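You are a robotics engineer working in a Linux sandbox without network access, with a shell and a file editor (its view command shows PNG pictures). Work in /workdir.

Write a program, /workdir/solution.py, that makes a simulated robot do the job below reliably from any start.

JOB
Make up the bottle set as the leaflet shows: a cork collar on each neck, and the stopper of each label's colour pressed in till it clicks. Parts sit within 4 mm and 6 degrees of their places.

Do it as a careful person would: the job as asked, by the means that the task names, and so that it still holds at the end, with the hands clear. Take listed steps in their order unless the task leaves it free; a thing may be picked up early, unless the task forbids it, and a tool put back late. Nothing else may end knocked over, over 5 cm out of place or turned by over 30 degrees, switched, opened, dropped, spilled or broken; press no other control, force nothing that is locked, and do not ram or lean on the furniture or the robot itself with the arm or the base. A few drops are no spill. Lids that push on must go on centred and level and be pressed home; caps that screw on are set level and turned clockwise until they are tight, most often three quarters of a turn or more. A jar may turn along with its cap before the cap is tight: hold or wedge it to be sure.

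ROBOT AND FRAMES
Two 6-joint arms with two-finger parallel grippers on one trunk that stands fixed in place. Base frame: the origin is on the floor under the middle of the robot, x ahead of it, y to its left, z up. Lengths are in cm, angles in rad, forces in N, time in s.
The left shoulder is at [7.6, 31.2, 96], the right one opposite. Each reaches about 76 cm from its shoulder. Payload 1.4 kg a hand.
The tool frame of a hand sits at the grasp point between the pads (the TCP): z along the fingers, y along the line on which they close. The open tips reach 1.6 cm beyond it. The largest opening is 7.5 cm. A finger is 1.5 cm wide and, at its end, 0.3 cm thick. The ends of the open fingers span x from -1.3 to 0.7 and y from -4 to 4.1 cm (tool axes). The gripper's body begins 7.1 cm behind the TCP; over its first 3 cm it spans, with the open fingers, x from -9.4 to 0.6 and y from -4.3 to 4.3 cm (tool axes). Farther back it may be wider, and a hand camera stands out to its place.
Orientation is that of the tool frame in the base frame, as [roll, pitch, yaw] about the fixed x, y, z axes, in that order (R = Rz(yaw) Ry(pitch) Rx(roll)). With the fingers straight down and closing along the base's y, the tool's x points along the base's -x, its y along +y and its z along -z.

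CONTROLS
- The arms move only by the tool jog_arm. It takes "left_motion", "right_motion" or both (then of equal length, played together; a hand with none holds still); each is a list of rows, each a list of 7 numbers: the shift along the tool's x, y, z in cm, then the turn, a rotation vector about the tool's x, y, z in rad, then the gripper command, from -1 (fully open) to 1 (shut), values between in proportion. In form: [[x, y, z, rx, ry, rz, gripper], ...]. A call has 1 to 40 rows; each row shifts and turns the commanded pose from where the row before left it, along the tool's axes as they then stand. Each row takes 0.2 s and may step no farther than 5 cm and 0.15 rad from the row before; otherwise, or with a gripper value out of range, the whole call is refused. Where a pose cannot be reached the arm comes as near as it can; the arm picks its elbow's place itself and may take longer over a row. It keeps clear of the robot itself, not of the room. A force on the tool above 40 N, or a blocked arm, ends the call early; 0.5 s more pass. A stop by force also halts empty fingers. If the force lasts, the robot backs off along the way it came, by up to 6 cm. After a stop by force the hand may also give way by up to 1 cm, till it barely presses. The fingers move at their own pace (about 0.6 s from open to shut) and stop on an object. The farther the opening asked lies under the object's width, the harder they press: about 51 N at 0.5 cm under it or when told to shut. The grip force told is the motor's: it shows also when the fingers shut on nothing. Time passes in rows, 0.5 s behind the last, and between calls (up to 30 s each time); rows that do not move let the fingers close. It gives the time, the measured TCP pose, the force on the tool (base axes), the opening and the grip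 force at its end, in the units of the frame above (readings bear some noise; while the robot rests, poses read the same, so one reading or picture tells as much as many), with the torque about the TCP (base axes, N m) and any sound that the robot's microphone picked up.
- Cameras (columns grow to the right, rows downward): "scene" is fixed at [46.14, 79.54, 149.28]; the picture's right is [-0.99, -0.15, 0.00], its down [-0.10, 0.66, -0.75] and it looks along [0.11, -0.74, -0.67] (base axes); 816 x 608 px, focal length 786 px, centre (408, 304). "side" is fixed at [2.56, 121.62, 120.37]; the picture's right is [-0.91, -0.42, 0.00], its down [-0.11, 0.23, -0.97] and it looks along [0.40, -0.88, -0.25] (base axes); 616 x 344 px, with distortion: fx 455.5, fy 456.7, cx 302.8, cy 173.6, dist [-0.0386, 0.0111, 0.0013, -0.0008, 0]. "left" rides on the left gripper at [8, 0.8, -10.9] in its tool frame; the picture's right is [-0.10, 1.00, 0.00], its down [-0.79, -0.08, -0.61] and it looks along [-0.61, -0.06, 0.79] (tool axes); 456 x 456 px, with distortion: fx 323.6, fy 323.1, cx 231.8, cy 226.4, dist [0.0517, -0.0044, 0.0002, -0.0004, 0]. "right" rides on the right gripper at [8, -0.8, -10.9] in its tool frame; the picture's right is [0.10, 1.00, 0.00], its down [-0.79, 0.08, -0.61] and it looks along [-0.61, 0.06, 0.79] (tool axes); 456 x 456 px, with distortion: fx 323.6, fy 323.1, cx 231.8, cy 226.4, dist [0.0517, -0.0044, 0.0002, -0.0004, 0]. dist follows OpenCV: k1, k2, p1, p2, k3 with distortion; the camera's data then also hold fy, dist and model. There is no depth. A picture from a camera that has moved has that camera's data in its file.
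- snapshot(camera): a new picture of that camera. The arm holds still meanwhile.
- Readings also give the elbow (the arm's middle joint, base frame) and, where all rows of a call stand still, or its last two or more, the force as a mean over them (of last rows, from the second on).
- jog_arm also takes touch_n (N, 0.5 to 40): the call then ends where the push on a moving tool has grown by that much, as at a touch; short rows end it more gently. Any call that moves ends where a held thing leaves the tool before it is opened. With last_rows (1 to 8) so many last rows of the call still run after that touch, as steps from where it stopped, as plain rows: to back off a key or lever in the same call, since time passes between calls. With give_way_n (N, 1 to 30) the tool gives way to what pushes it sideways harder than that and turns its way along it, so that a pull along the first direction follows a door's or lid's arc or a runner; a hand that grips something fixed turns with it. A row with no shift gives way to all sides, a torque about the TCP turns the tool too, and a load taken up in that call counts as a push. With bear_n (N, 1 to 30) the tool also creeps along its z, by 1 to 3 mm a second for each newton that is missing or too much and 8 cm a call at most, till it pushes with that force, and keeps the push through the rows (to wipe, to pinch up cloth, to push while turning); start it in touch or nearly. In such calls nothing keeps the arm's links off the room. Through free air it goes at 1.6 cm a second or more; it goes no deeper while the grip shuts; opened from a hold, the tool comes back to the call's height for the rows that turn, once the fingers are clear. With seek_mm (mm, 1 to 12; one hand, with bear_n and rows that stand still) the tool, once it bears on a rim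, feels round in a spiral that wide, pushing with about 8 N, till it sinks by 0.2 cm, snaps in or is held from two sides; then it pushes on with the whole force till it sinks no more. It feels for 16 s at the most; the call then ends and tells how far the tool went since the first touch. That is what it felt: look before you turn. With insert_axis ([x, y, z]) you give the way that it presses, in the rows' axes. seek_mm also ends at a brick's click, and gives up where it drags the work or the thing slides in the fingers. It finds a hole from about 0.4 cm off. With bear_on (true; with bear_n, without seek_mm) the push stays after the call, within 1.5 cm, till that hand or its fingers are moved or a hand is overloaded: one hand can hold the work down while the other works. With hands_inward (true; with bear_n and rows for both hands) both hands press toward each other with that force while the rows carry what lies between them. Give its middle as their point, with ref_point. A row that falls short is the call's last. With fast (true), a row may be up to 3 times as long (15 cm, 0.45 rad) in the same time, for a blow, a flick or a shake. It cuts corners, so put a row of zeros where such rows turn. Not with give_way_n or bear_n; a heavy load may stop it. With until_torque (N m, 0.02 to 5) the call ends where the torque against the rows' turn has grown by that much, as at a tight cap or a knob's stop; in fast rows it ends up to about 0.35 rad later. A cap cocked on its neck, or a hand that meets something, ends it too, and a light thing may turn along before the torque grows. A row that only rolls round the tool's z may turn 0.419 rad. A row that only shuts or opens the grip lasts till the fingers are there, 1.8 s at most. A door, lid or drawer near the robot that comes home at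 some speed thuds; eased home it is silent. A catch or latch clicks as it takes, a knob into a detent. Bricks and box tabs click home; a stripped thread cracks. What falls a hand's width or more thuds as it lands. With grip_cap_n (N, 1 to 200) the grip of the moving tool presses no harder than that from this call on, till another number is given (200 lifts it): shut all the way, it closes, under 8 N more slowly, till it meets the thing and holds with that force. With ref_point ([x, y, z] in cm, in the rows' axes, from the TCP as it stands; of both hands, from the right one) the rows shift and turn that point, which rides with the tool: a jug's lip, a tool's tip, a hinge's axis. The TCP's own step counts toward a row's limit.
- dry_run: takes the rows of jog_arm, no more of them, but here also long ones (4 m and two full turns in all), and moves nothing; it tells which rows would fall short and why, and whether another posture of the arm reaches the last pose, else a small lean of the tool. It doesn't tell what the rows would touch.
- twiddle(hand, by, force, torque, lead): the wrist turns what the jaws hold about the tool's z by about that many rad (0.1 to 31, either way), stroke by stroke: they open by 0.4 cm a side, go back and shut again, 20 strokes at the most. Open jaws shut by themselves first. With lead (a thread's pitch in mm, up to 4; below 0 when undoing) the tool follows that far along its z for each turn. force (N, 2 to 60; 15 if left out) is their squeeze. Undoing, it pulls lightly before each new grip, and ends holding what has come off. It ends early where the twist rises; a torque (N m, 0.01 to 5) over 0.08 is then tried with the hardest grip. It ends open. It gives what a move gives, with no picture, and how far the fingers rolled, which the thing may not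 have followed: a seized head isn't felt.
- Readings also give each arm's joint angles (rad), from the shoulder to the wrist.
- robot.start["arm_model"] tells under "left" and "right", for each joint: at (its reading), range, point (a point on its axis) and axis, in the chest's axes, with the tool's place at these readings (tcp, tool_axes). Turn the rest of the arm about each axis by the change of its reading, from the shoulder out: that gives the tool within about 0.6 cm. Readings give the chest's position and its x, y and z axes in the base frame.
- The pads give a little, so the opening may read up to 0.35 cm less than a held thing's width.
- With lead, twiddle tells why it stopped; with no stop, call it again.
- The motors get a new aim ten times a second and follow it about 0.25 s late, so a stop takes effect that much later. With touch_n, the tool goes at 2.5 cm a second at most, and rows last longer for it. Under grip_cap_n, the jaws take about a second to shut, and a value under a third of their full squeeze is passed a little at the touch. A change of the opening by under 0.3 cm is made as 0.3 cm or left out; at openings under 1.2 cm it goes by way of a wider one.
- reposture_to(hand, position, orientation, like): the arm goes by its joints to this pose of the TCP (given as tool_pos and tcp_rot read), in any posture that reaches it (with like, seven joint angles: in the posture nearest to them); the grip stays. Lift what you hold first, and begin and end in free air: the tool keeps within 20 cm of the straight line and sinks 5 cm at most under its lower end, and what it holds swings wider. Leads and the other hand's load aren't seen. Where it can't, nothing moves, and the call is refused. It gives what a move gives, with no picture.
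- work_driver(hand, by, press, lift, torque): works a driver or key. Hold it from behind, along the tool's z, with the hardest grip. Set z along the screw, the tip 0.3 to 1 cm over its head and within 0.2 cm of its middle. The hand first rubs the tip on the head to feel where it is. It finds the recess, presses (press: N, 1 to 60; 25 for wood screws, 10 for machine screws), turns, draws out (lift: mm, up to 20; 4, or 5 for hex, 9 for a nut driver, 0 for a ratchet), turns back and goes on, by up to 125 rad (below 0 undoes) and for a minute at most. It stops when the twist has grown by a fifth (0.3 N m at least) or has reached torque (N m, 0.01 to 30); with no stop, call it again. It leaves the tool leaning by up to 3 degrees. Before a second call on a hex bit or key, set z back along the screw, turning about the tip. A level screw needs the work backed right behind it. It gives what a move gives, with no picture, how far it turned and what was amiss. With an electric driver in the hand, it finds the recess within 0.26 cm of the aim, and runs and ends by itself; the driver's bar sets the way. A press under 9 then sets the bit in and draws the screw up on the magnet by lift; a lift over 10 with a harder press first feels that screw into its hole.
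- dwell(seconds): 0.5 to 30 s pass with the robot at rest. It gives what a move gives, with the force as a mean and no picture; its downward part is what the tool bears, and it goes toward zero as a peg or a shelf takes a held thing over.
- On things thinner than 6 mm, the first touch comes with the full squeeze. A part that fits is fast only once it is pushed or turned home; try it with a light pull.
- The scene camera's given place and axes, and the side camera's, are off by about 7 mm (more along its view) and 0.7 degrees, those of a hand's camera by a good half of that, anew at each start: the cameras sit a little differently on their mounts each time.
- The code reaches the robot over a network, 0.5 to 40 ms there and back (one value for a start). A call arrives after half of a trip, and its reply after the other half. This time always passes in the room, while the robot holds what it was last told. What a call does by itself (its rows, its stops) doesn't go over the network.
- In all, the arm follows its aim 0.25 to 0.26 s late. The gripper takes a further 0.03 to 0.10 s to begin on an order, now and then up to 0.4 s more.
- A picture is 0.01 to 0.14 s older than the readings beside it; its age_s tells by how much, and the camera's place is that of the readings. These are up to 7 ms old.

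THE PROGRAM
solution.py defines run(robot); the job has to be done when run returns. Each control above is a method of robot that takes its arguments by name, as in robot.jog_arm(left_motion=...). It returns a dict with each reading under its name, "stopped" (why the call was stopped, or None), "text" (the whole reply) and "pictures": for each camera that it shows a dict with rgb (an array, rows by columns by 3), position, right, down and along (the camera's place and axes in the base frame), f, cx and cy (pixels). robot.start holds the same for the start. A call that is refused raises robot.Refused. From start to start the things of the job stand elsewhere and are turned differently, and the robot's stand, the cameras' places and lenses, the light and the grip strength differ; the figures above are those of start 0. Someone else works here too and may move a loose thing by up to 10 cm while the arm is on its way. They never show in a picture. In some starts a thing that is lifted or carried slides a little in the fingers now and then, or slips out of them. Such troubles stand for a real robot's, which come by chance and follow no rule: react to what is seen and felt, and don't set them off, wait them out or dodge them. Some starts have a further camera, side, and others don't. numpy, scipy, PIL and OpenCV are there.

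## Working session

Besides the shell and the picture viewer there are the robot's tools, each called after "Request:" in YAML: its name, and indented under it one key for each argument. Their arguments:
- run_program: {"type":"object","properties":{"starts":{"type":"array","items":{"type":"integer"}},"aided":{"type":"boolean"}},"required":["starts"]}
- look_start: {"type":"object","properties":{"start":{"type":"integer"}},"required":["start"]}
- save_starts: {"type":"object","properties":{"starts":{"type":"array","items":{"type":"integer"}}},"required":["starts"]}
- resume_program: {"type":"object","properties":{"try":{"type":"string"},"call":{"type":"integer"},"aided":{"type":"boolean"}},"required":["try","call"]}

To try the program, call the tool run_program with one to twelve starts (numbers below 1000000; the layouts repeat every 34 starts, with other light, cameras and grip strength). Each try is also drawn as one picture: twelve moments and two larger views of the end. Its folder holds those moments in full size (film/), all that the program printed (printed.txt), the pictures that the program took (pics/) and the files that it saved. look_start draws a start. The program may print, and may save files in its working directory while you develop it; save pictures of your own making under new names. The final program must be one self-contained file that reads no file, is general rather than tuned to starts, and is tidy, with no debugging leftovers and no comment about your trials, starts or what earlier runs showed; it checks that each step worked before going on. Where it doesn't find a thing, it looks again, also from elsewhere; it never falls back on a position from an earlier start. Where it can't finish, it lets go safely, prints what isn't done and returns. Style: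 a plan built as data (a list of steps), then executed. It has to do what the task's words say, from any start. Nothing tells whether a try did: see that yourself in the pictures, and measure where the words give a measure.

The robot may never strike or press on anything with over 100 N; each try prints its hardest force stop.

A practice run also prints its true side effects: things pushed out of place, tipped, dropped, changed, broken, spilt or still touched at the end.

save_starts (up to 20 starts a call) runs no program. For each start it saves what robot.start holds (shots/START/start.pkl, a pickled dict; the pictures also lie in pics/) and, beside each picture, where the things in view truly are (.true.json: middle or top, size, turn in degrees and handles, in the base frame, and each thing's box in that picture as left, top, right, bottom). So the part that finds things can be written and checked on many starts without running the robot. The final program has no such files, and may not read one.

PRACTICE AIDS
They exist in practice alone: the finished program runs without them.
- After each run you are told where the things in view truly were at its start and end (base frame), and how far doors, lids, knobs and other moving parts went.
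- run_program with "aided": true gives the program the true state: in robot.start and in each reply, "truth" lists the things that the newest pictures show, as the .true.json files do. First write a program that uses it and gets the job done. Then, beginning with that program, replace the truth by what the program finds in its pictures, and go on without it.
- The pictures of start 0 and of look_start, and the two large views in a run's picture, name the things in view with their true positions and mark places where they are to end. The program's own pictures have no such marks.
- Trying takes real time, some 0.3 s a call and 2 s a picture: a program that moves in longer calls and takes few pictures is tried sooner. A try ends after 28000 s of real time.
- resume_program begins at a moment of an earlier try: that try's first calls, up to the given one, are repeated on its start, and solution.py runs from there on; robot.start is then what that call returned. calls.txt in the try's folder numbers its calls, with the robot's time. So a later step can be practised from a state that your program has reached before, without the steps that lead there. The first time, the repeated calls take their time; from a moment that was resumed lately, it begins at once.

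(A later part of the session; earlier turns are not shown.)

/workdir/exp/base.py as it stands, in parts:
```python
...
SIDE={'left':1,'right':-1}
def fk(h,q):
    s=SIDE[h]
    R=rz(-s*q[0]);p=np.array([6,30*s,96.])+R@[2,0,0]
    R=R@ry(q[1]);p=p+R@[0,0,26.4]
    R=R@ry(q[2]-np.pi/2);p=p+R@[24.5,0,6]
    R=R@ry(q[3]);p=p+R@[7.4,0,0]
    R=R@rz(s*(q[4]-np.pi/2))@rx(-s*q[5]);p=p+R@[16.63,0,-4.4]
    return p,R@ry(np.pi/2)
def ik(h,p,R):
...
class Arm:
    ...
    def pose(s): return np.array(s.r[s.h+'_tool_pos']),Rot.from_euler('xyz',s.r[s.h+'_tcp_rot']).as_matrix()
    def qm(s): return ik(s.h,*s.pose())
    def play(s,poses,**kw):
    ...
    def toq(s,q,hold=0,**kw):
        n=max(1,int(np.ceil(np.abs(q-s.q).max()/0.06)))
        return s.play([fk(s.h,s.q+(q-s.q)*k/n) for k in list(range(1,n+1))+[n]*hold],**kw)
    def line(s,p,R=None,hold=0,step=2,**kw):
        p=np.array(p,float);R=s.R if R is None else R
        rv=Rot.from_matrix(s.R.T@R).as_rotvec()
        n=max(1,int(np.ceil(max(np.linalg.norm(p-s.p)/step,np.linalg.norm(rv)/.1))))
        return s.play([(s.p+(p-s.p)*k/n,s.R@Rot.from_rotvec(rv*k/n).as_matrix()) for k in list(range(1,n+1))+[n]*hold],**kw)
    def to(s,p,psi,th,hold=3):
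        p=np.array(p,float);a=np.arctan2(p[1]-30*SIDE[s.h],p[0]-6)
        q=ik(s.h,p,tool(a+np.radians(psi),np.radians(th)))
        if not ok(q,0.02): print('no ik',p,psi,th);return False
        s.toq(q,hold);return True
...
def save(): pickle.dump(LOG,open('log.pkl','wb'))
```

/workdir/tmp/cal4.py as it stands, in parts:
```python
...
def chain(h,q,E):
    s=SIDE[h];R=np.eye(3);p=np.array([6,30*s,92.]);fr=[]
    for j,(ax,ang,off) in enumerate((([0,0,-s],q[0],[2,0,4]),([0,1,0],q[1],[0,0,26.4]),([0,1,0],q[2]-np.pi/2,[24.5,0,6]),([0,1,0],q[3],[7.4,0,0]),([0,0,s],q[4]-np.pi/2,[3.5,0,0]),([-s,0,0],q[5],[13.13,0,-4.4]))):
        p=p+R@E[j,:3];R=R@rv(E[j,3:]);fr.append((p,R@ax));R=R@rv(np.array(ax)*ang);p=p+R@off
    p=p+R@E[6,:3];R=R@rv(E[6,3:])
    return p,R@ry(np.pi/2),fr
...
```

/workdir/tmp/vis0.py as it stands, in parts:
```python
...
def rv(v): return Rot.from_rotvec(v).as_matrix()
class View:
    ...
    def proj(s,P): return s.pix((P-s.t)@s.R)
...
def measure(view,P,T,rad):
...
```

View /workdir/tmp/a.png

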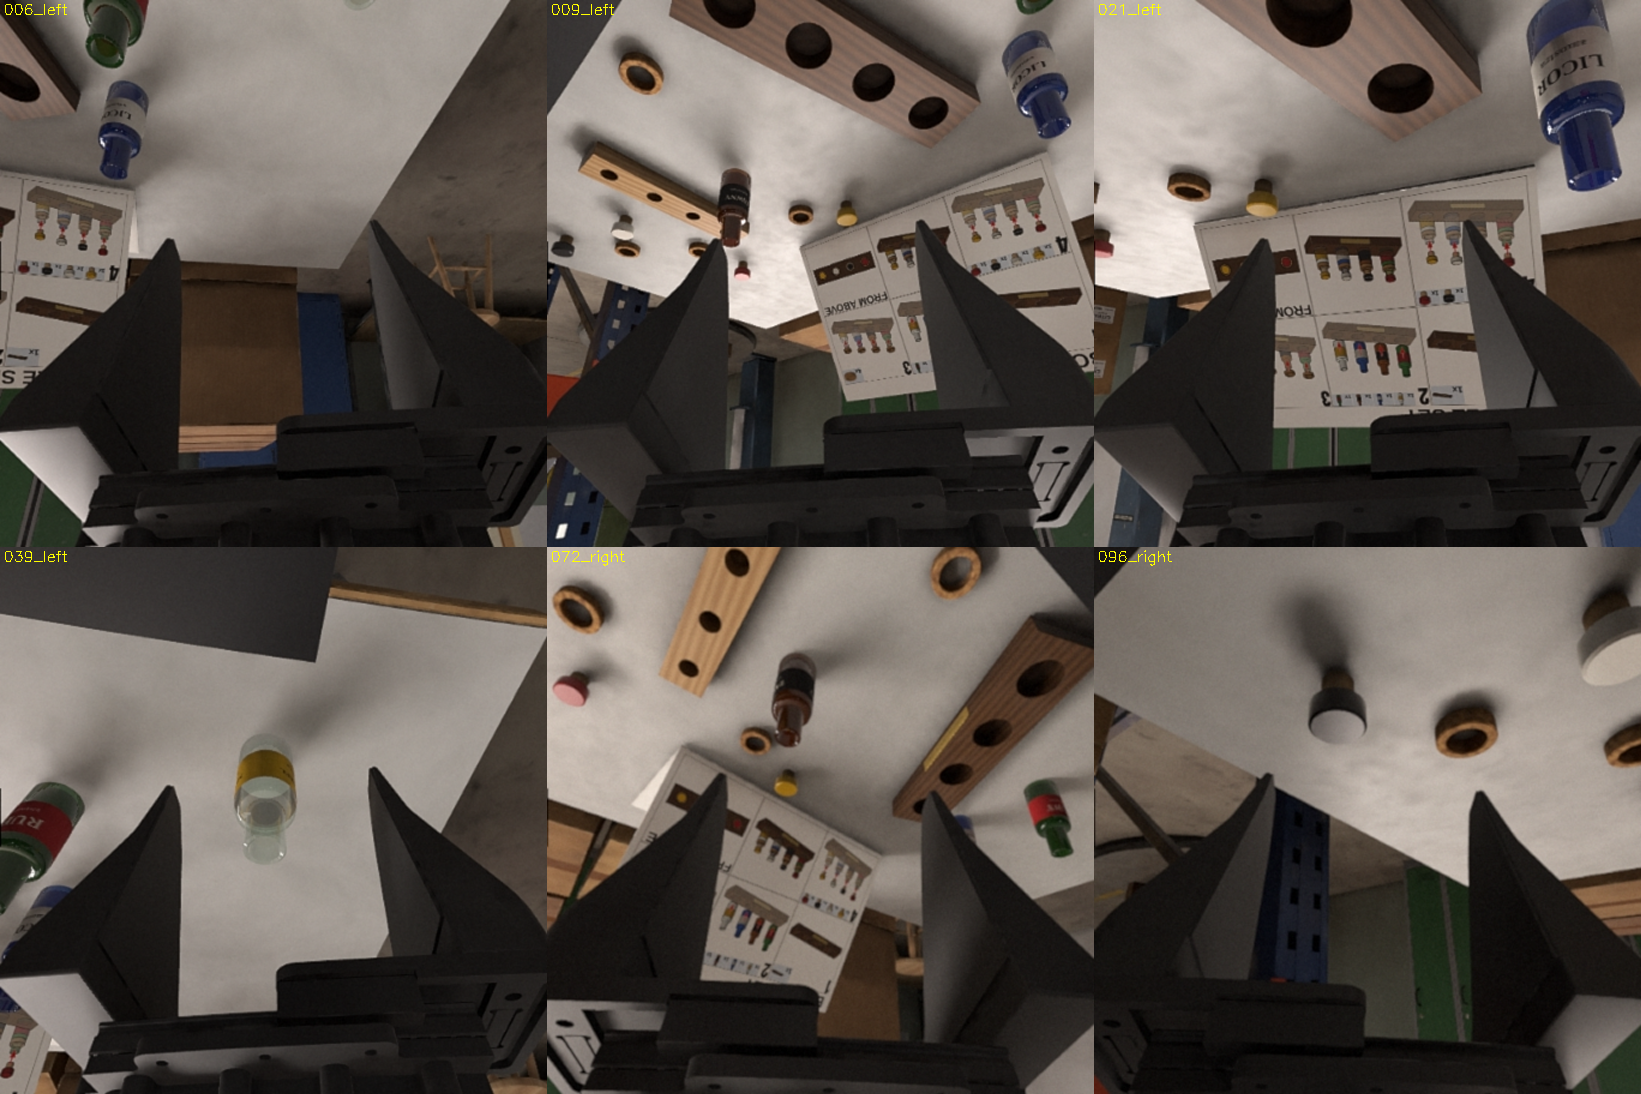

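```bash
cd /workdir/tmp; cat > f1.py <<'E'
from cal4 import *
import glob
def jac(h,q):
    p,R,fr=chain(h,q,Z)
    return np.array([np.r_[np.cross(a,p-o)/100,a] for o,a in fr]).T
for d in ['004_start1','004_start2','006_start0','006_start3','006_start22']:
    L=[e for e in pickle.load(open(f'../runs/{d}/log.pkl','rb')) if e['kind']=='move']
    for h in SIDE:
        E=[e for e in L if e['h']==h and e['qm'] is not None and h+'_mean force' in e['r']]
        if not E: E=[e for e in L if e['h']==h and e['qm'] is not None]
        tau=np.array([jac(h,e['qm']).T@np.r_[e['r'].get(h+'_mean force',e['r'][h+'_contact_force']),e['r'][h+'_torque']] for e in E]);dq=np.array([e['qc']-e['qm'] for e in E])*1e3
        out=[]
        for j in range(6):
            A=np.c_[tau[:,j],np.ones(len(E))];c=np.linalg.lstsq(A,dq[:,j],rcond=None)[0];out.append('%.1f %+.1f ~%.1f/%.1f'%(*c,(A@c-dq[:,j]).std(),dq[:,j].std()))
        print(d,h,len(E),' | '.join(out))
L=[e for e in pickle.load(open(f'../runs/004_start1/log.pkl','rb')) if e['kind']=='move' and 'j' in e]
for h in SIDE:
  for j in range(6):
    E=[e for e in L if e['h']==h and e['j']==j];q0=E[-1]['qc'][j]
    print(h,j,' '.join('%d:%.0f'%(round((e['qc'][j]-q0)*1e3),(e['qm'][j]-q0)*1e3) for e in E))
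E
python3 f1.py
```

```text
004_start1 left 1 -0.3 +3.4 ~0.0/0.0 | 5.2 +5.0 ~0.0/0.0 | -2.5 -1.0 ~0.0/0.0 | -10.3 -5.7 ~0.0/0.0 | -0.1 -1.8 ~0.0/0.0 | -0.3 +5.2 ~0.0/0.0
004_start1 right 1 -1.4 +12.2 ~0.0/0.0 | 10.8 +9.1 ~0.0/0.0 | -6.9 -2.5 ~0.0/0.0 | -7.4 -3.7 ~0.0/0.0 | -0.1 +8.5 ~0.0/0.0 | -0.2 -6.1 ~0.0/0.0
004_start2 left 1 -0.2 -1.3 ~0.0/0.0 | -4.7 -10.7 ~0.0/0.0 | -1.1 -6.6 ~0.0/0.0 | 1.1 -17.6 ~0.0/0.0 | 0.1 -9.1 ~0.0/0.0 | -0.3 -7.8 ~0.0/0.0
004_start2 right 1 -2.0 -5.9 ~0.0/0.0 | 9.3 +7.9 ~0.0/0.0 | -5.1 -1.8 ~0.0/0.0 | -9.7 -4.5 ~0.0/0.0 | -1.5 +8.6 ~0.0/0.0 | -0.8 -8.5 ~0.0/0.0
006_start0 left 16 -22.6 -0.9 ~1.7/5.8 | -3.2 +4.2 ~10.4/10.6 | -11.3 +5.2 ~3.6/12.5 | -2.2 -10.0 ~12.1/12.2 | -8.2 -2.1 ~10.9/10.9 | -91.9 +0.3 ~6.4/8.7
006_start0 right 16 -17.6 -0.4 ~4.2/5.9 | 2.5 +2.8 ~13.9/14.0 | -10.6 +7.3 ~7.3/15.1 | -0.7 -9.5 ~13.3/13.3 | -16.1 +1.3 ~10.5/10.6 | -49.2 -1.0 ~9.4/10.0
006_start3 left 16 -22.9 +1.6 ~3.8/7.5 | -5.6 +0.5 ~11.1/11.4 | -11.0 +2.5 ~7.2/13.2 | -2.9 -4.5 ~11.3/11.5 | 11.0 +3.0 ~10.5/10.6 | -75.6 -0.8 ~6.0/8.6
006_start3 right 16 -12.8 -0.8 ~4.4/5.4 | -8.1 +4.8 ~9.9/10.6 | -9.8 +7.6 ~9.0/12.6 | -13.6 -7.6 ~13.3/15.5 | 20.0 +1.5 ~12.3/12.5 | -17.7 -0.0 ~8.2/8.2
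006_start22 left 16 -23.4 +0.1 ~4.8/9.0 | 1.6 +3.6 ~10.1/10.1 | -12.2 +4.2 ~7.6/14.3 | -5.1 -8.2 ~10.4/11.0 | 14.4 +1.4 ~10.0/10.5 | -53.4 -2.1 ~6.3/8.2
006_start22 right 13 -31.6 +29.6 ~49.6/50.3 | 13.5 +32.8 ~82.2/82.9 | -41.8 +150.9 ~109.5/125.6 | 3.7 -118.7 ~103.2/103.3 | -11.5 +37.1 ~35.2/35.3 | 467.5 -48.5 ~111.3/118.5
left 0 4:-4 8:3 12:5 16:8 12:8 8:7 4:4 0:3 -4:-0 -8:-3 -12:-8 -16:-12 -8:-10 0:-7
left 1 4:-8 8:-9 12:-3 16:-2 12:-1 8:-2 4:-1 0:-1 -4:-1 -8:-1 -12:-3 -16:-3 -8:-3 0:-2
left 2 5:3 10:4 15:2 20:15 15:14 10:13 5:12 0:12 -5:10 -10:10 -15:8 -20:1 -10:3 0:2
left 3 12:4 25:9 37:23 50:27 37:29 25:29 12:30 0:23 -13:5 -25:-2 -38:-21 -50:-30 -25:-31 0:-18
left 4 12:1 25:15 38:20 50:38 38:38 25:33 12:24 0:10 -12:6 -25:-13 -38:-27 -50:-41 -25:-39 0:-15
left 5 13:0 25:9 38:26 50:39 38:38 25:38 13:20 0:11 -12:-2 -25:-13 -38:-25 -50:-43 -25:-35 0:-10
right 0 4:-7 8:-4 12:0 16:6 12:6 8:5 4:2 0:2 -4:0 -8:-1 -12:-8 -16:-11 -8:-9 0:-5
right 1 4:-17 8:-17 12:-4 16:-3 12:-3 8:-3 4:-3 0:-3 -4:-3 -8:-5 -12:-4 -16:-4 -8:-4 0:-4
right 2 5:7 10:7 15:11 20:14 15:14 10:14 5:13 0:13 -5:8 -10:10 -15:4 -20:4 -10:5 0:5
right 3 12:1 25:5 37:22 50:39 37:40 25:40 12:33 0:16 -13:4 -25:4 -38:-11 -50:-35 -25:-35 0:-9
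right 4 12:-3 25:15 38:25 50:35 38:36 25:34 12:24 0:12 -12:-2 -25:-16 -38:-24 -50:-38 -25:-35 0:-14
right 5 13:6 25:13 38:29 50:38 38:38 25:35 13:28 0:13 -13:-0 -25:-14 -37:-20 -50:-34 -25:-33 0:-11
```

```bash
cd /workdir/tmp; cat > f2.py <<'E'
from vis0 import *
ch=[];ims=[];res={}
for i in range(40):
    s=pickle.load(open(f'../shots/{i}/start.pkl','rb'));ch.append(np.r_[s['chest position'],np.ravel(s['chest axes']),s['left_gripper_width']])
    for h in SIDE:
        v=View(s['pictures'][h]);q=np.delete(s[h+'_joint angles'],2);p=np.array(s[h+'_tool_pos']);R=Rot.from_euler('xyz',s[h+'_tcp_rot']).as_matrix()
        if i<2: print(h,R.T@(v.t-p),'\n',R.T@v.R,v.f,v.c,v.k)
        res.setdefault(h,[]).append(np.r_[R.T@(v.t-p),v.f,v.c,v.k[:2]])
        if i in(3,7,11): ims.append(cv2.resize((255*(v.rgb[150:345]/255)**.55).astype(np.uint8),None,fx=2,fy=2,interpolation=cv2.INTER_CUBIC)[...,::-1])
print(np.mean(ch,0),np.std(ch,0))
for h in res: print(np.mean(res[h],0),np.std(res[h],0))
cv2.imwrite('a.png',np.vstack([np.hstack(ims[k:k+2]) for k in(0,2,4)]))
print(s['pictures']['left'].keys(),s['pictures']['scene'].keys())
E
python3 f2.py
```

```text
left [  7.954   0.976 -10.963] 
 [[-0.099 -0.787 -0.609]
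 [ 0.995 -0.078 -0.062]
 [ 0.002 -0.612  0.791]] [323.6 323.1] [231.3 225.9] [ 0.052 -0.004  0.    -0.     0.   ]
right [  7.817  -0.713 -10.907] 
 [[ 0.095 -0.787 -0.609]
 [ 0.995  0.077  0.057]
 [ 0.002 -0.612  0.791]] [323.6 323.1] [231.3 225.9] [ 0.052 -0.004  0.    -0.     0.   ]
left [  7.803   0.848 -10.928] 
 [[-0.096 -0.787 -0.609]
 [ 0.995 -0.075 -0.06 ]
 [ 0.001 -0.612  0.791]] [323.6 323.1] [231.3 225.9] [ 0.052 -0.004  0.    -0.     0.   ]
right [  7.832  -0.856 -10.886] 
 [[ 0.098 -0.787 -0.609]
 [ 0.995  0.078  0.06 ]
 [ 0.    -0.612  0.791]] [323.6 323.1] [231.3 225.9] [ 0.052 -0.004  0.    -0.     0.   ]
[-0.001 -0.003 95.998  1.     0.     0.     0.     1.     0.     0.     0.     1.     7.499] [0.011 0.011 0.01  0.    0.    0.    0.    0.    0.    0.    0.    0.    0.007]
[  8.      0.78  -10.94  323.6   323.1   231.3   225.9     0.052  -0.004] [0.127 0.128 0.044 0.    0.    0.    0.    0.    0.   ]
[  8.011  -0.794 -10.881 323.6   323.1   231.3   225.9     0.052  -0.004] [0.131 0.122 0.016 0.    0.    0.    0.    0.    0.   ]
dict_keys(['position', 'right', 'down', 'along', 'f', 'cx', 'cy', 'fy', 'dist', 'model', 'age_s', 'rgb']) dict_keys(['position', 'right', 'down', 'along', 'f', 'cx', 'cy', 'age_s', 'rgb'])
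```

View /workdir/tmp/a.png

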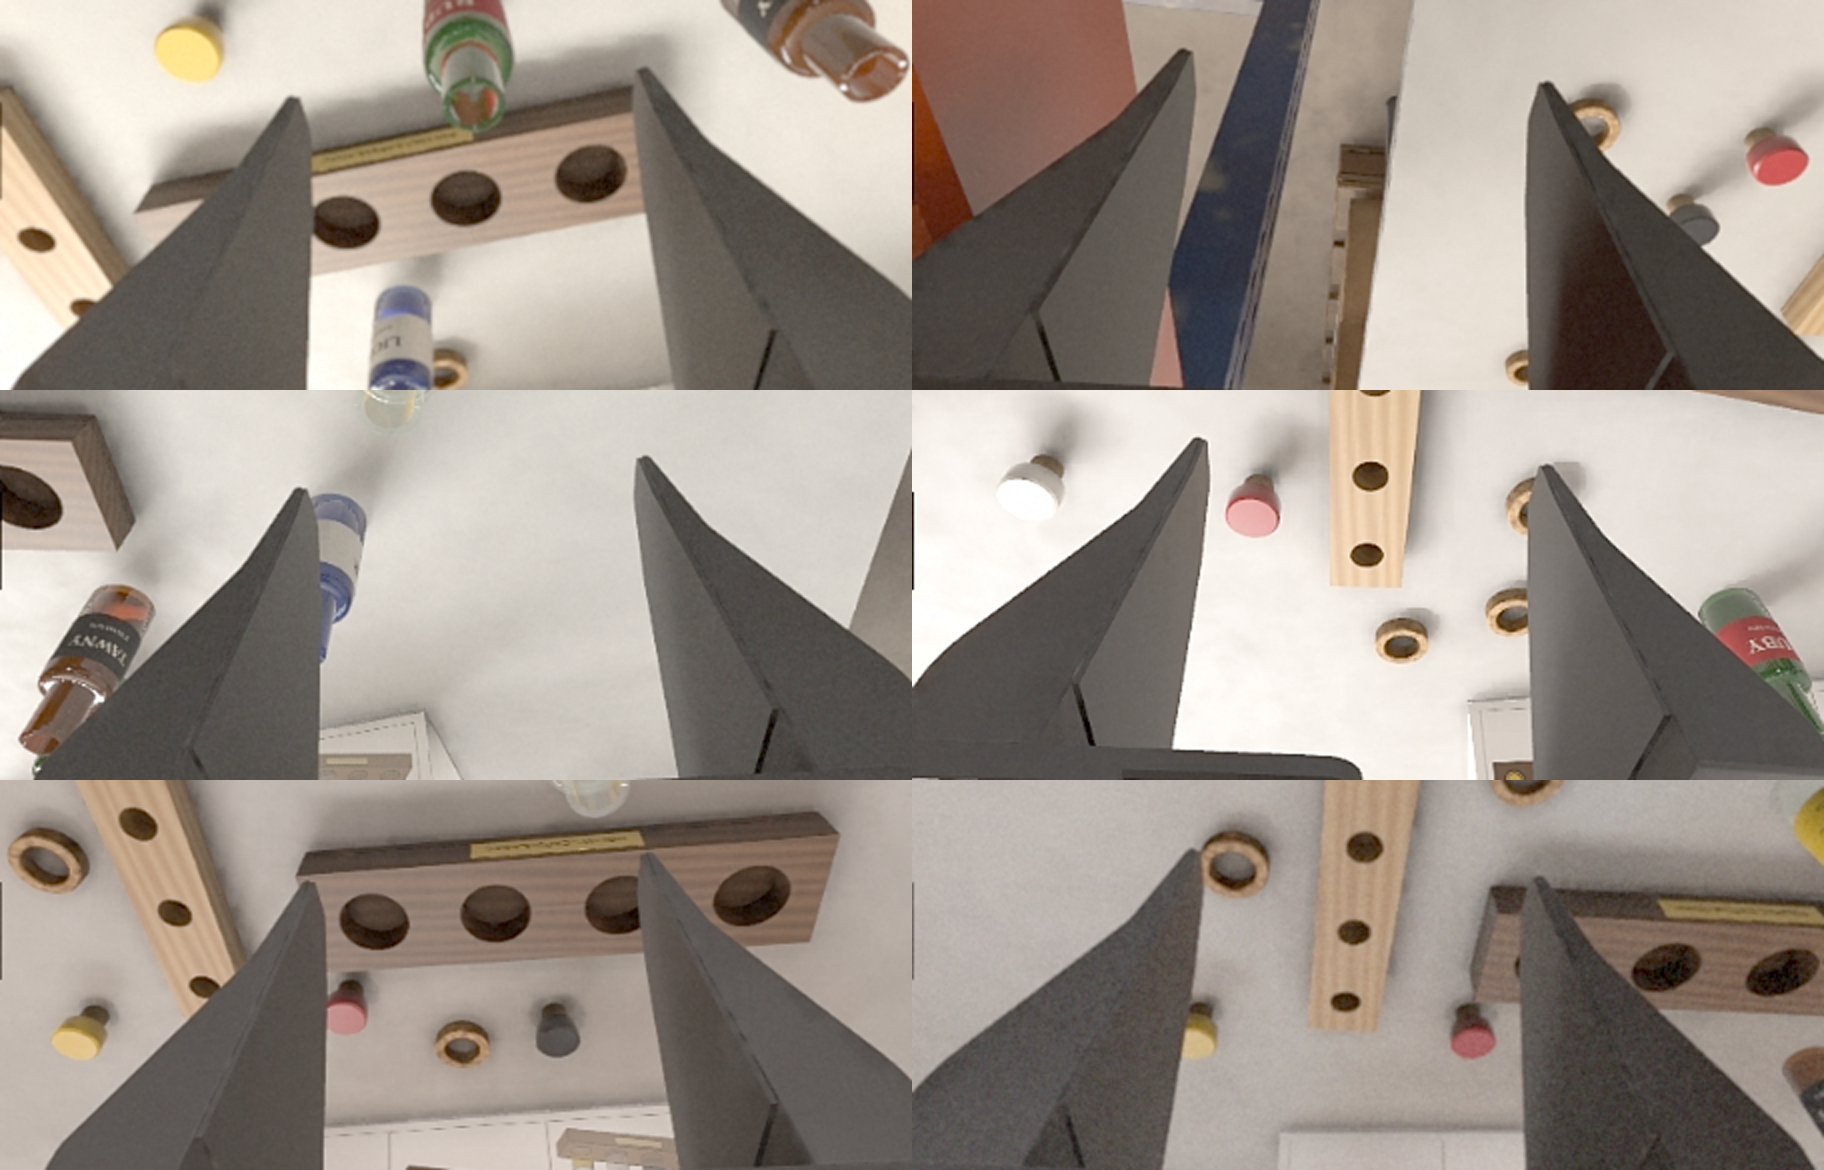

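```bash
cd /workdir/tmp; export OMP_NUM_THREADS=1 OPENBLAS_NUM_THREADS=1; cat > f3.py <<'E'
from vis0 import *
V=[]
for i in range(40):
    s=pickle.load(open(f'../shots/{i}/start.pkl','rb'))
    for h in SIDE:
        v=View(s['pictures'][h]);p=np.array(s[h+'_tool_pos']);R=Rot.from_euler('xyz',s[h+'_tcp_rot']).as_matrix()
        v.tone=cv2.GaussianBlur(np.sqrt(v.rgb.astype(np.float32)+10)/5,(0,0),.6)
        v.t=v.t0=R.T@(v.t-p);v.R=v.R0=R.T@v.R;v.hand=h;V.append(v)
zi=np.array([1.4,1,.5,0,-.5,-1,-1.5,-2,-2.5,-3,-3.5,-4]);xi=np.interp(-zi,[-1.6,0,4.5],[-.8,-1.8,-6])
zo=np.array([1.4,1,.5,0,-.5,-1,-1.5,-2,-2.5,-3,-3.5,-4,-4.5,-5]);yo=np.interp(-zo,[-1.6,.5,6],[.3,.6,2.9])
def mod():
    P=[];T=[];D=[];K=[]
    for sg in(1,-1):
        a=np.c_[xi,0*xi+sg*3.75,zi];b=np.c_[.7+0*zo,sg*(3.75+yo),zo];c=np.array([[.7,sg*(3.75+y),1.6] for y in(.08,.15,.22)])
        P+=[a,b,c];T+=[np.gradient(a,axis=0),np.gradient(b,axis=0),np.tile([0,1.,0],(3,1))];D+=[np.tile([1,0,0],(len(a),1)),np.tile([0,sg,0],(len(b),1)),np.tile([0,0,1],(3,1))]
    return np.vstack(P),np.vstack(T),np.vstack(D)
for outer in range(12):
    P,T,D=mod();X=[];RES=[];W=[]
    for v in V:
        v.t,v.R=v.t0,v.R0;tot=np.zeros(6)
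        for rad in(16,10,6,4,3,2)[:3 if outer<2 else 6]:
            uv,n,off,st,Jp=measure(v,P,T,rad);A=np.c_[-Jp,-np.cross(P-v.t,Jp)];w0=np.clip(st/.2,0,1)**2;x=np.zeros(6);I=np.diag(1/np.array([.3]*3+[.005]*3)**2)
            for it in range(8):
                w=w0/(1+((off-A@x)/(rad/4))**2)/.5**2
                x=np.linalg.solve(A.T@(A*w[:,None])+I,A.T@(w*off)-I@tot)
            tot+=x;v.t=v.t+x[:3];v.R=rv(x[3:])@v.R
        X.append(np.r_[tot,v.t0,v.t,w.mean()/4]);RES.append((off-A@x,(Jp*D).sum(1),A));W.append(w)
    X=np.array(X);W=np.array(W);g=X[:,-1]>np.median(X[:,-1])*.6;m=X[g,:6].mean(0)
    r=np.array([(o+A@m)/j for o,j,A in RES]);d=(r*W)[g].sum(0)/W[g].sum(0);d2=d.reshape(2,-1);d=d2.mean(0)
    xi=xi+d[:len(xi)];yo=yo+d[len(xi):-3]
    if outer>9: print(g.sum(),m,X[g,:6].std(0),'tip',d[-3:],'asym',np.abs(d2[0]-d2[1]).max(),np.median(X[:,-1]))
print(np.c_[zi,xi].T);print(np.c_[zo,yo].T)
for k,h in enumerate(SIDE):
    Y=X[k::2][g[k::2]];print(h,'given',Y[:,6:9].mean(0),Y[:,6:9].std(0),'true',Y[:,9:12].mean(0),Y[:,9:12].std(0),'corr',[np.corrcoef(Y[:,6+j],Y[:,9+j])[0,1].round(2) for j in range(3)]);print(np.cov(Y[:,:3].T)*100)
ims=[]
for v in V[:6]:
    im=cv2.resize(v.rgb[150:345],None,fx=2,fy=2)[...,::-1].copy()
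    for u in v.proj(P): cv2.circle(im,tuple(((u-[0,150]+.5)*2-.5).round().astype(int)),2,(0,255,0),-1)
    ims.append(im)
cv2.imwrite('a.png',np.vstack([np.hstack(ims[k:k+2]) for k in(0,2,4)]))
E
python3 f3.py
```

```text
77 [-0.001 -0.001  0.001 -0.     0.     0.   ] [0.296 0.258 0.364 0.004 0.003 0.003] tip [-0.002 -0.006 -0.008] asym 0.03188521880358363 0.6734192247644852
77 [-0.001 -0.001  0.001 -0.     0.     0.   ] [0.296 0.258 0.363 0.003 0.003 0.003] tip [-0.001 -0.005 -0.004] asym 0.02928593441434161 0.6745694010478176
[[ 1.4    1.     0.5    0.    -0.5   -1.    -1.5   -2.    -2.5   -3.    -3.5   -4.   ]
 [-0.622 -0.984 -1.423 -1.846 -2.145 -2.46  -2.768 -3.077 -3.391 -3.663 -4.076 -4.453]]
[[ 1.4    1.     0.5    0.    -0.5   -1.    -1.5   -2.    -2.5   -3.    -3.5   -4.    -4.5   -5.   ]
 [-0.096  0.253  0.344  0.434  0.521  0.611  0.742  0.951  1.162  1.372  1.582  1.794  2.004  2.211]]
left given [  8.     0.78 -10.94] [0.127 0.128 0.044] true [  8.03    0.765 -10.978] [0.256 0.246 0.356] corr [np.float64(-0.06), np.float64(0.0), np.float64(-0.49)]
[[ 8.74   0.14  -2.158]
 [ 0.14   7.867 -1.598]
 [-2.158 -1.598 14.791]]
right given [  8.007  -0.796 -10.881] [0.133 0.119 0.014] true [  7.973  -0.782 -10.837] [0.269 0.194 0.339] corr [np.float64(0.03), np.float64(-0.07), np.float64(-0.02)]
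[[ 9.046 -1.853 -3.852]
 [-1.853  5.666  3.139]
 [-3.852  3.139 11.863]]
```

View /workdir/tmp/a.png

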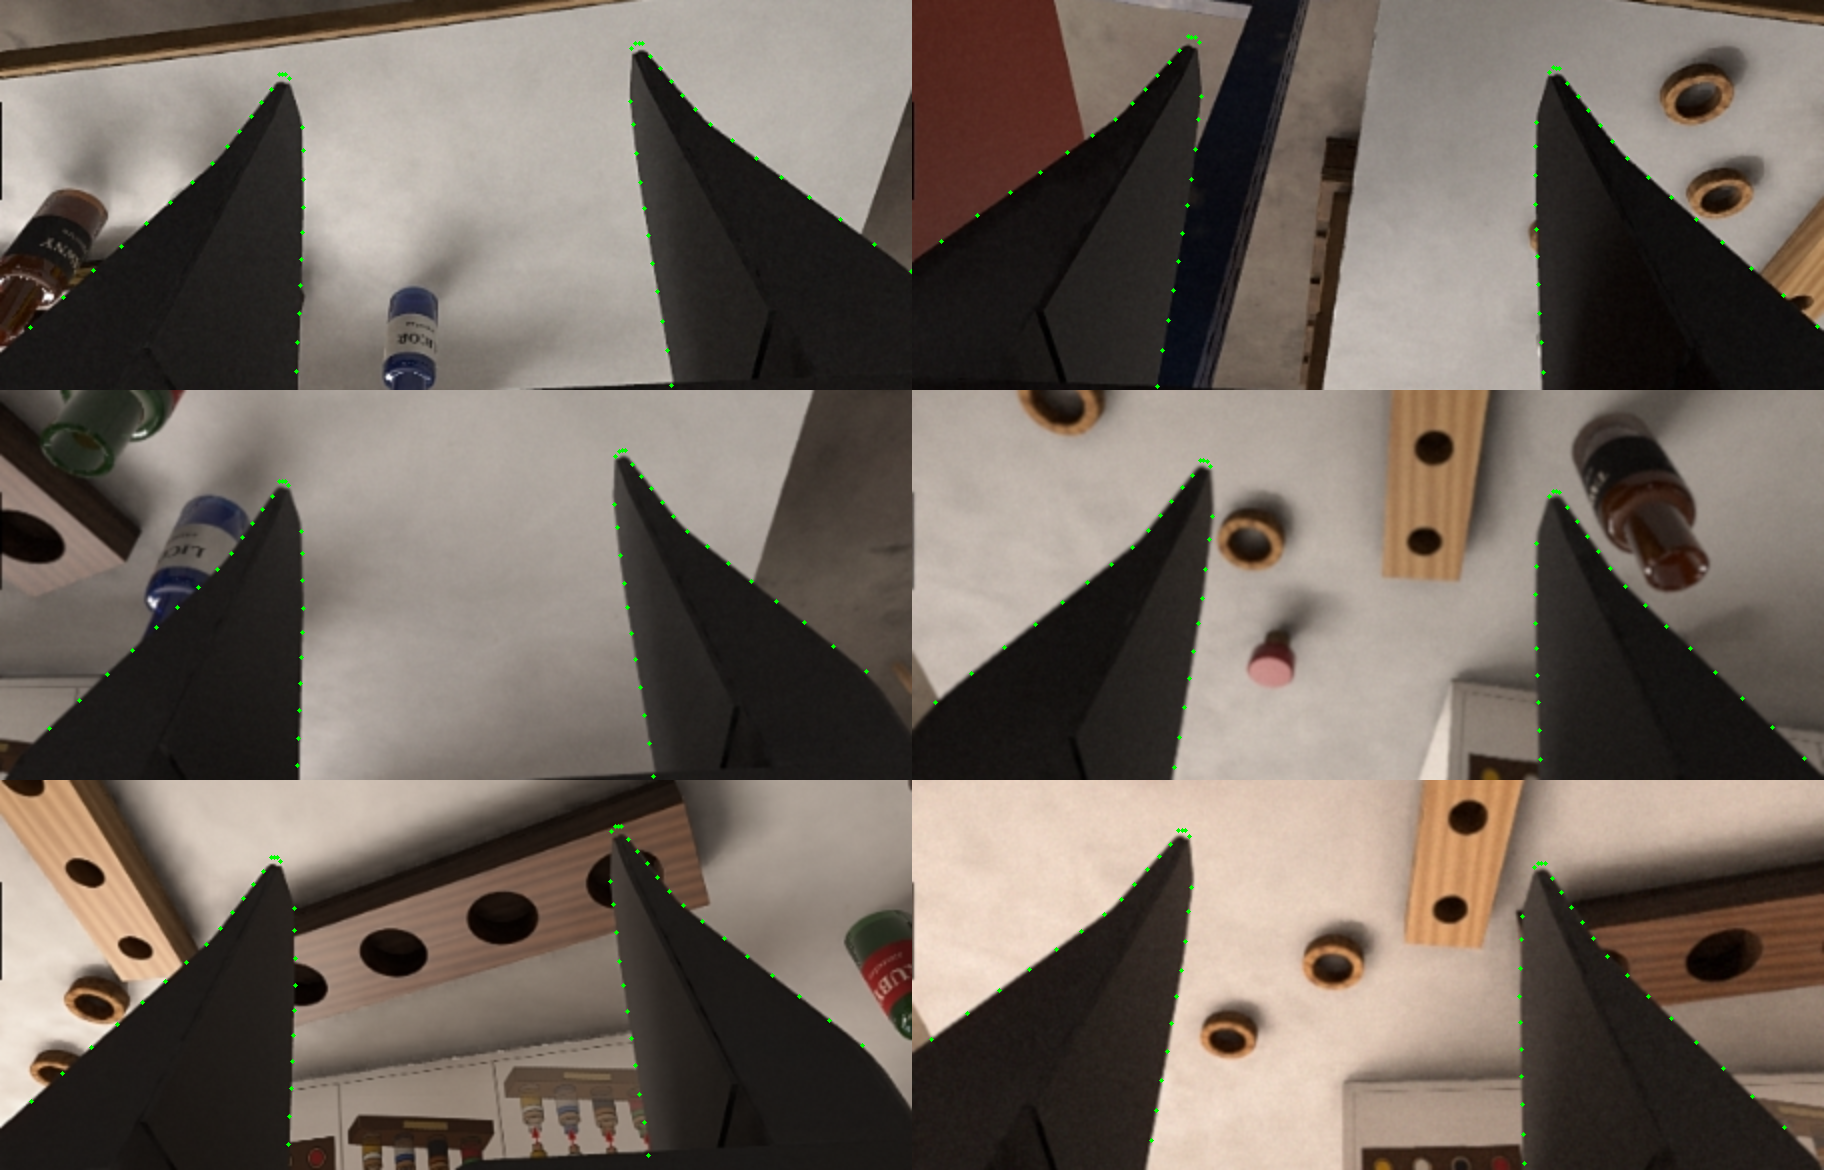

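```bash
cd /workdir
cat exp/base.py - > solution.py <<'E'
def extra(r): return [l for l in r['text'].split('\n') if not l.startswith(('left_','right_','chest','t:','left joints','right joints'))]
def run(robot):
    band=np.array([6,16,14,20,13,12])*1e-3;rng=np.random.default_rng(1)
    L=Arm(robot,'left');out=[]
    for P,th in (([38,28,96],15),([55,40,96],35)):
        L.to(P,0,th);q0=L.q.copy()
        for name,N,rep,amp in (('none',0,1,0),('fast',16,1,2.5),('slow',10,2,1.6),('vslow',12,3,1.5),('tail',10,2,1.5)):
            res=[]
            for k in range(4):
                L.toq(q0+rng.choice([-1,1],6)*band*3)
                A=np.linspace(amp,.6 if name=='tail' else 0,N,endpoint=False)
                qs=[q0+band*a*(-1)**i for i,a in enumerate(A) for _ in range(rep)]
                L.toq(q0)
                L.play([fk('left',q) for q in qs+[q0]*2]);res.append((L.qm()-q0)*1e3)
            print(name,np.mean(res,0).round(1),np.std(res,0,ddof=1).round(1))
    L.to([30,52,90],0,10);L.g=1;L.to([30,52,80],0,10)
    print('before',L.pose()[0],L.p)
    L.line([30,52,72],step=.5,touch_n=6);print('touch',L.pose()[0],L.r['left_contact_force'],extra(L.r))
    pm=L.pose()[0];r=robot.jog_arm(left_motion=[[0,0,0,0,0,0,1]]*3);print('still',r['left_tool_pos'],r['left_mean force'])
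    up=L.R.T@[0,0,2.];L.r=robot.jog_arm(left_motion=[[*up,0,0,0,1]]*5+[[0]*6+[1]]*2);print('up10',L.pose()[0]-pm,L.r['left_mean force'])
    p,R=L.pose();L.r=robot.reposture_to(hand='left',position=list(p),orientation=list(Rot.from_matrix(R).as_euler('xyz')));print('repost',L.pose()[0]-p,L.r['t'],extra(L.r))
    L.p,L.R=p,R;L.q=ik('left',p,R)
    for k in range(2):
        L.to([38,28,96],0,15);q0=L.q.copy()
        L.play([fk('left',q) for q in [q0+band*a*(-1)**i for i,a in enumerate(np.linspace(1.6,0,10,endpoint=False)) for _ in range(2)]+[q0]*2]);print('sync',((L.qm()-q0)*1e3).round(1))
        if k==0:
            L.to([30,52,90],0,10);L.to([30,52,77],0,10)
            L.r=robot.jog_arm(left_motion=[[0]*6+[1]]*10,bear_n=8,insert_axis=list(L.R.T@[0,0,-1.]),seek_mm=3);print('seek',L.pose()[0],L.r['t'],L.r['left_contact_force'],extra(L.r))
            pm=L.pose()[0];L.r=robot.jog_arm(left_motion=[[*up,0,0,0,1]]*5+[[0]*6+[1]]*2);print('up10',L.pose()[0]-pm)
            p,R=L.pose();L.r=robot.reposture_to(hand='left',position=list(p),orientation=list(Rot.from_matrix(R).as_euler('xyz')));L.p,L.R=p,R;L.q=ik('left',p,R)
    save()
E
```

```text
(no output)
```

Request:
run_program:
  starts: [0,7]

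```text
start 0: the program crashed; ended at 5 s after 3 calls; force stops 0; side effects: none; picture: runs/007_start0/film.png
truly, at the start (base frame, cm): bottle stand middle [56.3, 14.0, 75.5], turned -88.0 degrees; green trial bottle middle [66.7, 22.0, 79.6], turned 125.0 degrees; cork neck collar middle [55.6, -28.6, 74.6], turned 179.0 degrees; brown trial bottle middle [46.9, 16.1, 79.6], turned -170.0 degrees; cork neck collar middle [73.4, -11.8, 74.6], turned -84.0 degrees; blue trial bottle middle [61.5, 38.7, 79.6], turned -123.0 degrees; cork neck collar middle [49.2, -18.5, 74.6], turned 67.0 degrees; clear trial bottle middle [47.9, 25.0, 79.6], turned 96.0 degrees; cork neck collar middle [41.1, -24.0, 74.6], turned -106.0 degrees; red trial stopper middle [43.3, 8.3, 75.7], turned -38.0 degrees; black trial stopper middle [65.6, 12.9, 75.7], turned 120.0 degrees; white trial stopper middle [67.2, -25.4, 75.7], turned -17.0 degrees; yellow trial stopper middle [41.1, -13.4, 75.7], turned 167.0 degrees
truly, at the end (base frame, cm): bottle stand middle [56.3, 14.0, 75.5], turned -88.0 degrees; green trial bottle middle [66.7, 22.0, 79.6], turned 125.0 degrees; cork neck collar middle [55.6, -28.6, 74.6], turned 179.0 degrees; brown trial bottle middle [46.9, 16.1, 79.6], turned -170.0 degrees; cork neck collar middle [73.4, -11.8, 74.6], turned -84.0 degrees; blue trial bottle middle [61.5, 38.7, 79.6], turned -123.0 degrees; cork neck collar middle [49.2, -18.5, 74.6], turned 67.0 degrees; clear trial bottle middle [47.9, 25.0, 79.6], turned 96.0 degrees; cork neck collar middle [41.1, -24.0, 74.6], turned -106.0 degrees; red trial stopper middle [43.3, 8.3, 75.7], turned -38.0 degrees; black trial stopper middle [65.6, 12.9, 75.7],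 turned 120.0 degrees; white trial stopper middle [67.2, -25.4, 75.7], turned -17.0 degrees; yellow trial stopper middle [41.1, -13.4, 75.7], turned 167.0 degrees
Traceback (most recent call last):
  File "solution.py", line 77, in run
    L.toq(q0)
    ~~~~~^^^^
  File "solution.py", line 50, in toq
    return s.play([fk(s.h,s.q+(q-s.q)*k/n) for k in list(range(1,n+1))+[n]*hold],**kw)
           ~~~~~~^^^^^^^^^^^^^^^^^^^^^^^^^^^^^^^^^^^^^^^^^^^^^^^^^^^^^^^^^^^^^^^^^^^^^
  File "solution.py", line 43, in play
    s.r=s.robot.jog_arm(**{s.h+'_motion':rows[i:i+40]},**kw)
        ~~~~~~~~~~~~~~~^^^^^^^^^^^^^^^^^^^^^^^^^^^^^^^^^^^^^
Refused: row 1 steps farther than a row can; nothing moved

start 7: the program crashed; ended at 4 s after 3 calls; force stops 0; side effects: none; picture: runs/007_start7/film.png
truly, at the start (base frame, cm): bottle stand middle [34.0, 8.3, 75.5], turned 80.0 degrees; green trial bottle middle [55.7, 13.5, 79.6], turned 85.0 degrees; cork neck collar middle [52.4, -28.4, 74.6], turned 103.0 degrees; brown trial bottle middle [47.1, 18.9, 79.6], turned -135.0 degrees; cork neck collar middle [59.8, -10.5, 74.6], turned 166.0 degrees; blue trial bottle middle [41.8, 35.3, 79.6], turned 142.0 degrees; cork neck collar middle [56.3, -2.4, 74.6], turned 177.0 degrees; clear trial bottle middle [28.9, 42.7, 79.6], turned -54.0 degrees; cork neck collar middle [46.4, -2.6, 74.6], turned 53.0 degrees; red trial stopper middle [45.7, -20.4, 75.7], turned 1.0 degrees; black trial stopper middle [36.2, -35.6, 75.7], turned -165.0 degrees; white trial stopper middle [44.7, -32.8, 75.7], turned 53.0 degrees; yellow trial stopper middle [30.2, -20.3, 75.7], turned -50.0 degrees; stopper holder middle [40.0, -13.5, 75.2], turned -90.0 degrees
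truly, at the end (base frame, cm): bottle stand middle [34.0, 8.3, 75.5], turned 80.0 degrees; green trial bottle middle [55.7, 13.5, 79.6], turned 85.0 degrees; cork neck collar middle [52.4, -28.4, 74.6], turned 103.0 degrees; brown trial bottle middle [47.1, 18.9, 79.6], turned -135.0 degrees; cork neck collar middle [59.8, -10.5, 74.6], turned 166.0 degrees; blue trial bottle middle [41.8, 35.3, 79.6], turned 142.0 degrees; cork neck collar middle [56.3, -2.4, 74.6], turned 177.0 degrees; clear trial bottle middle [28.9, 42.7, 79.6], turned -54.0 degrees; cork neck collar middle [46.4, -2.6, 74.6], turned 53.0 degrees; red trial stopper middle [45.7, -20.4, 75.7], turned 1.0 degrees; black trial stopper middle [36.2, -35.6, 75.7], turned -165.0 degrees; white trial stopper middle [44.7, -32.8, 75.7], turned 53.0 degrees; yellow trial stopper middle [30.2, -20.3, 75.7], turned -50.0 degrees; stopper holder middle [40.0, -13.5, 75.2], turned -90.0 degrees; leaflet middle [74.6, 18.0, 87.3], turned -82.0 degrees
Traceback (most recent call last):
  File "solution.py", line 77, in run
    L.toq(q0)
    ~~~~~^^^^
  File "solution.py", line 50, in toq
    return s.play([fk(s.h,s.q+(q-s.q)*k/n) for k in list(range(1,n+1))+[n]*hold],**kw)
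           ~~~~~~^^^^^^^^^^^^^^^^^^^^^^^^^^^^^^^^^^^^^^^^^^^^^^^^^^^^^^^^^^^^^^^^^^^^^
  File "solution.py", line 43, in play
    s.r=s.robot.jog_arm(**{s.h+'_motion':rows[i:i+40]},**kw)
        ~~~~~~~~~~~~~~~^^^^^^^^^^^^^^^^^^^^^^^^^^^^^^^^^^^^^
Refused: row 1 steps farther than a row can; nothing moved
```

```bash
cd /workdir; sed -i 's#np.abs(q-s.q).max()/0.06#max(np.abs(q-s.q).max()/0.06,np.abs(q-s.q).sum()/.14)#' solution.py exp/base.py; sed -i "s/('fast',16,1,2.5)/('fast',16,1,1.3)/; s/for i,a in enumerate(A) for _ in range(rep)\]/for i,a in enumerate(A) for _ in range(rep)]/" solution.py; python3 - <<'E'
s=open('/workdir/solution.py').read()
s=s.replace("band=np.array([6,16,14,20,13,12])*1e-3","band=np.array([6,16,14,-20,13,12])*1e-3")
open('/workdir/solution.py','w').write(s)
E
```

```text
(no output)
```

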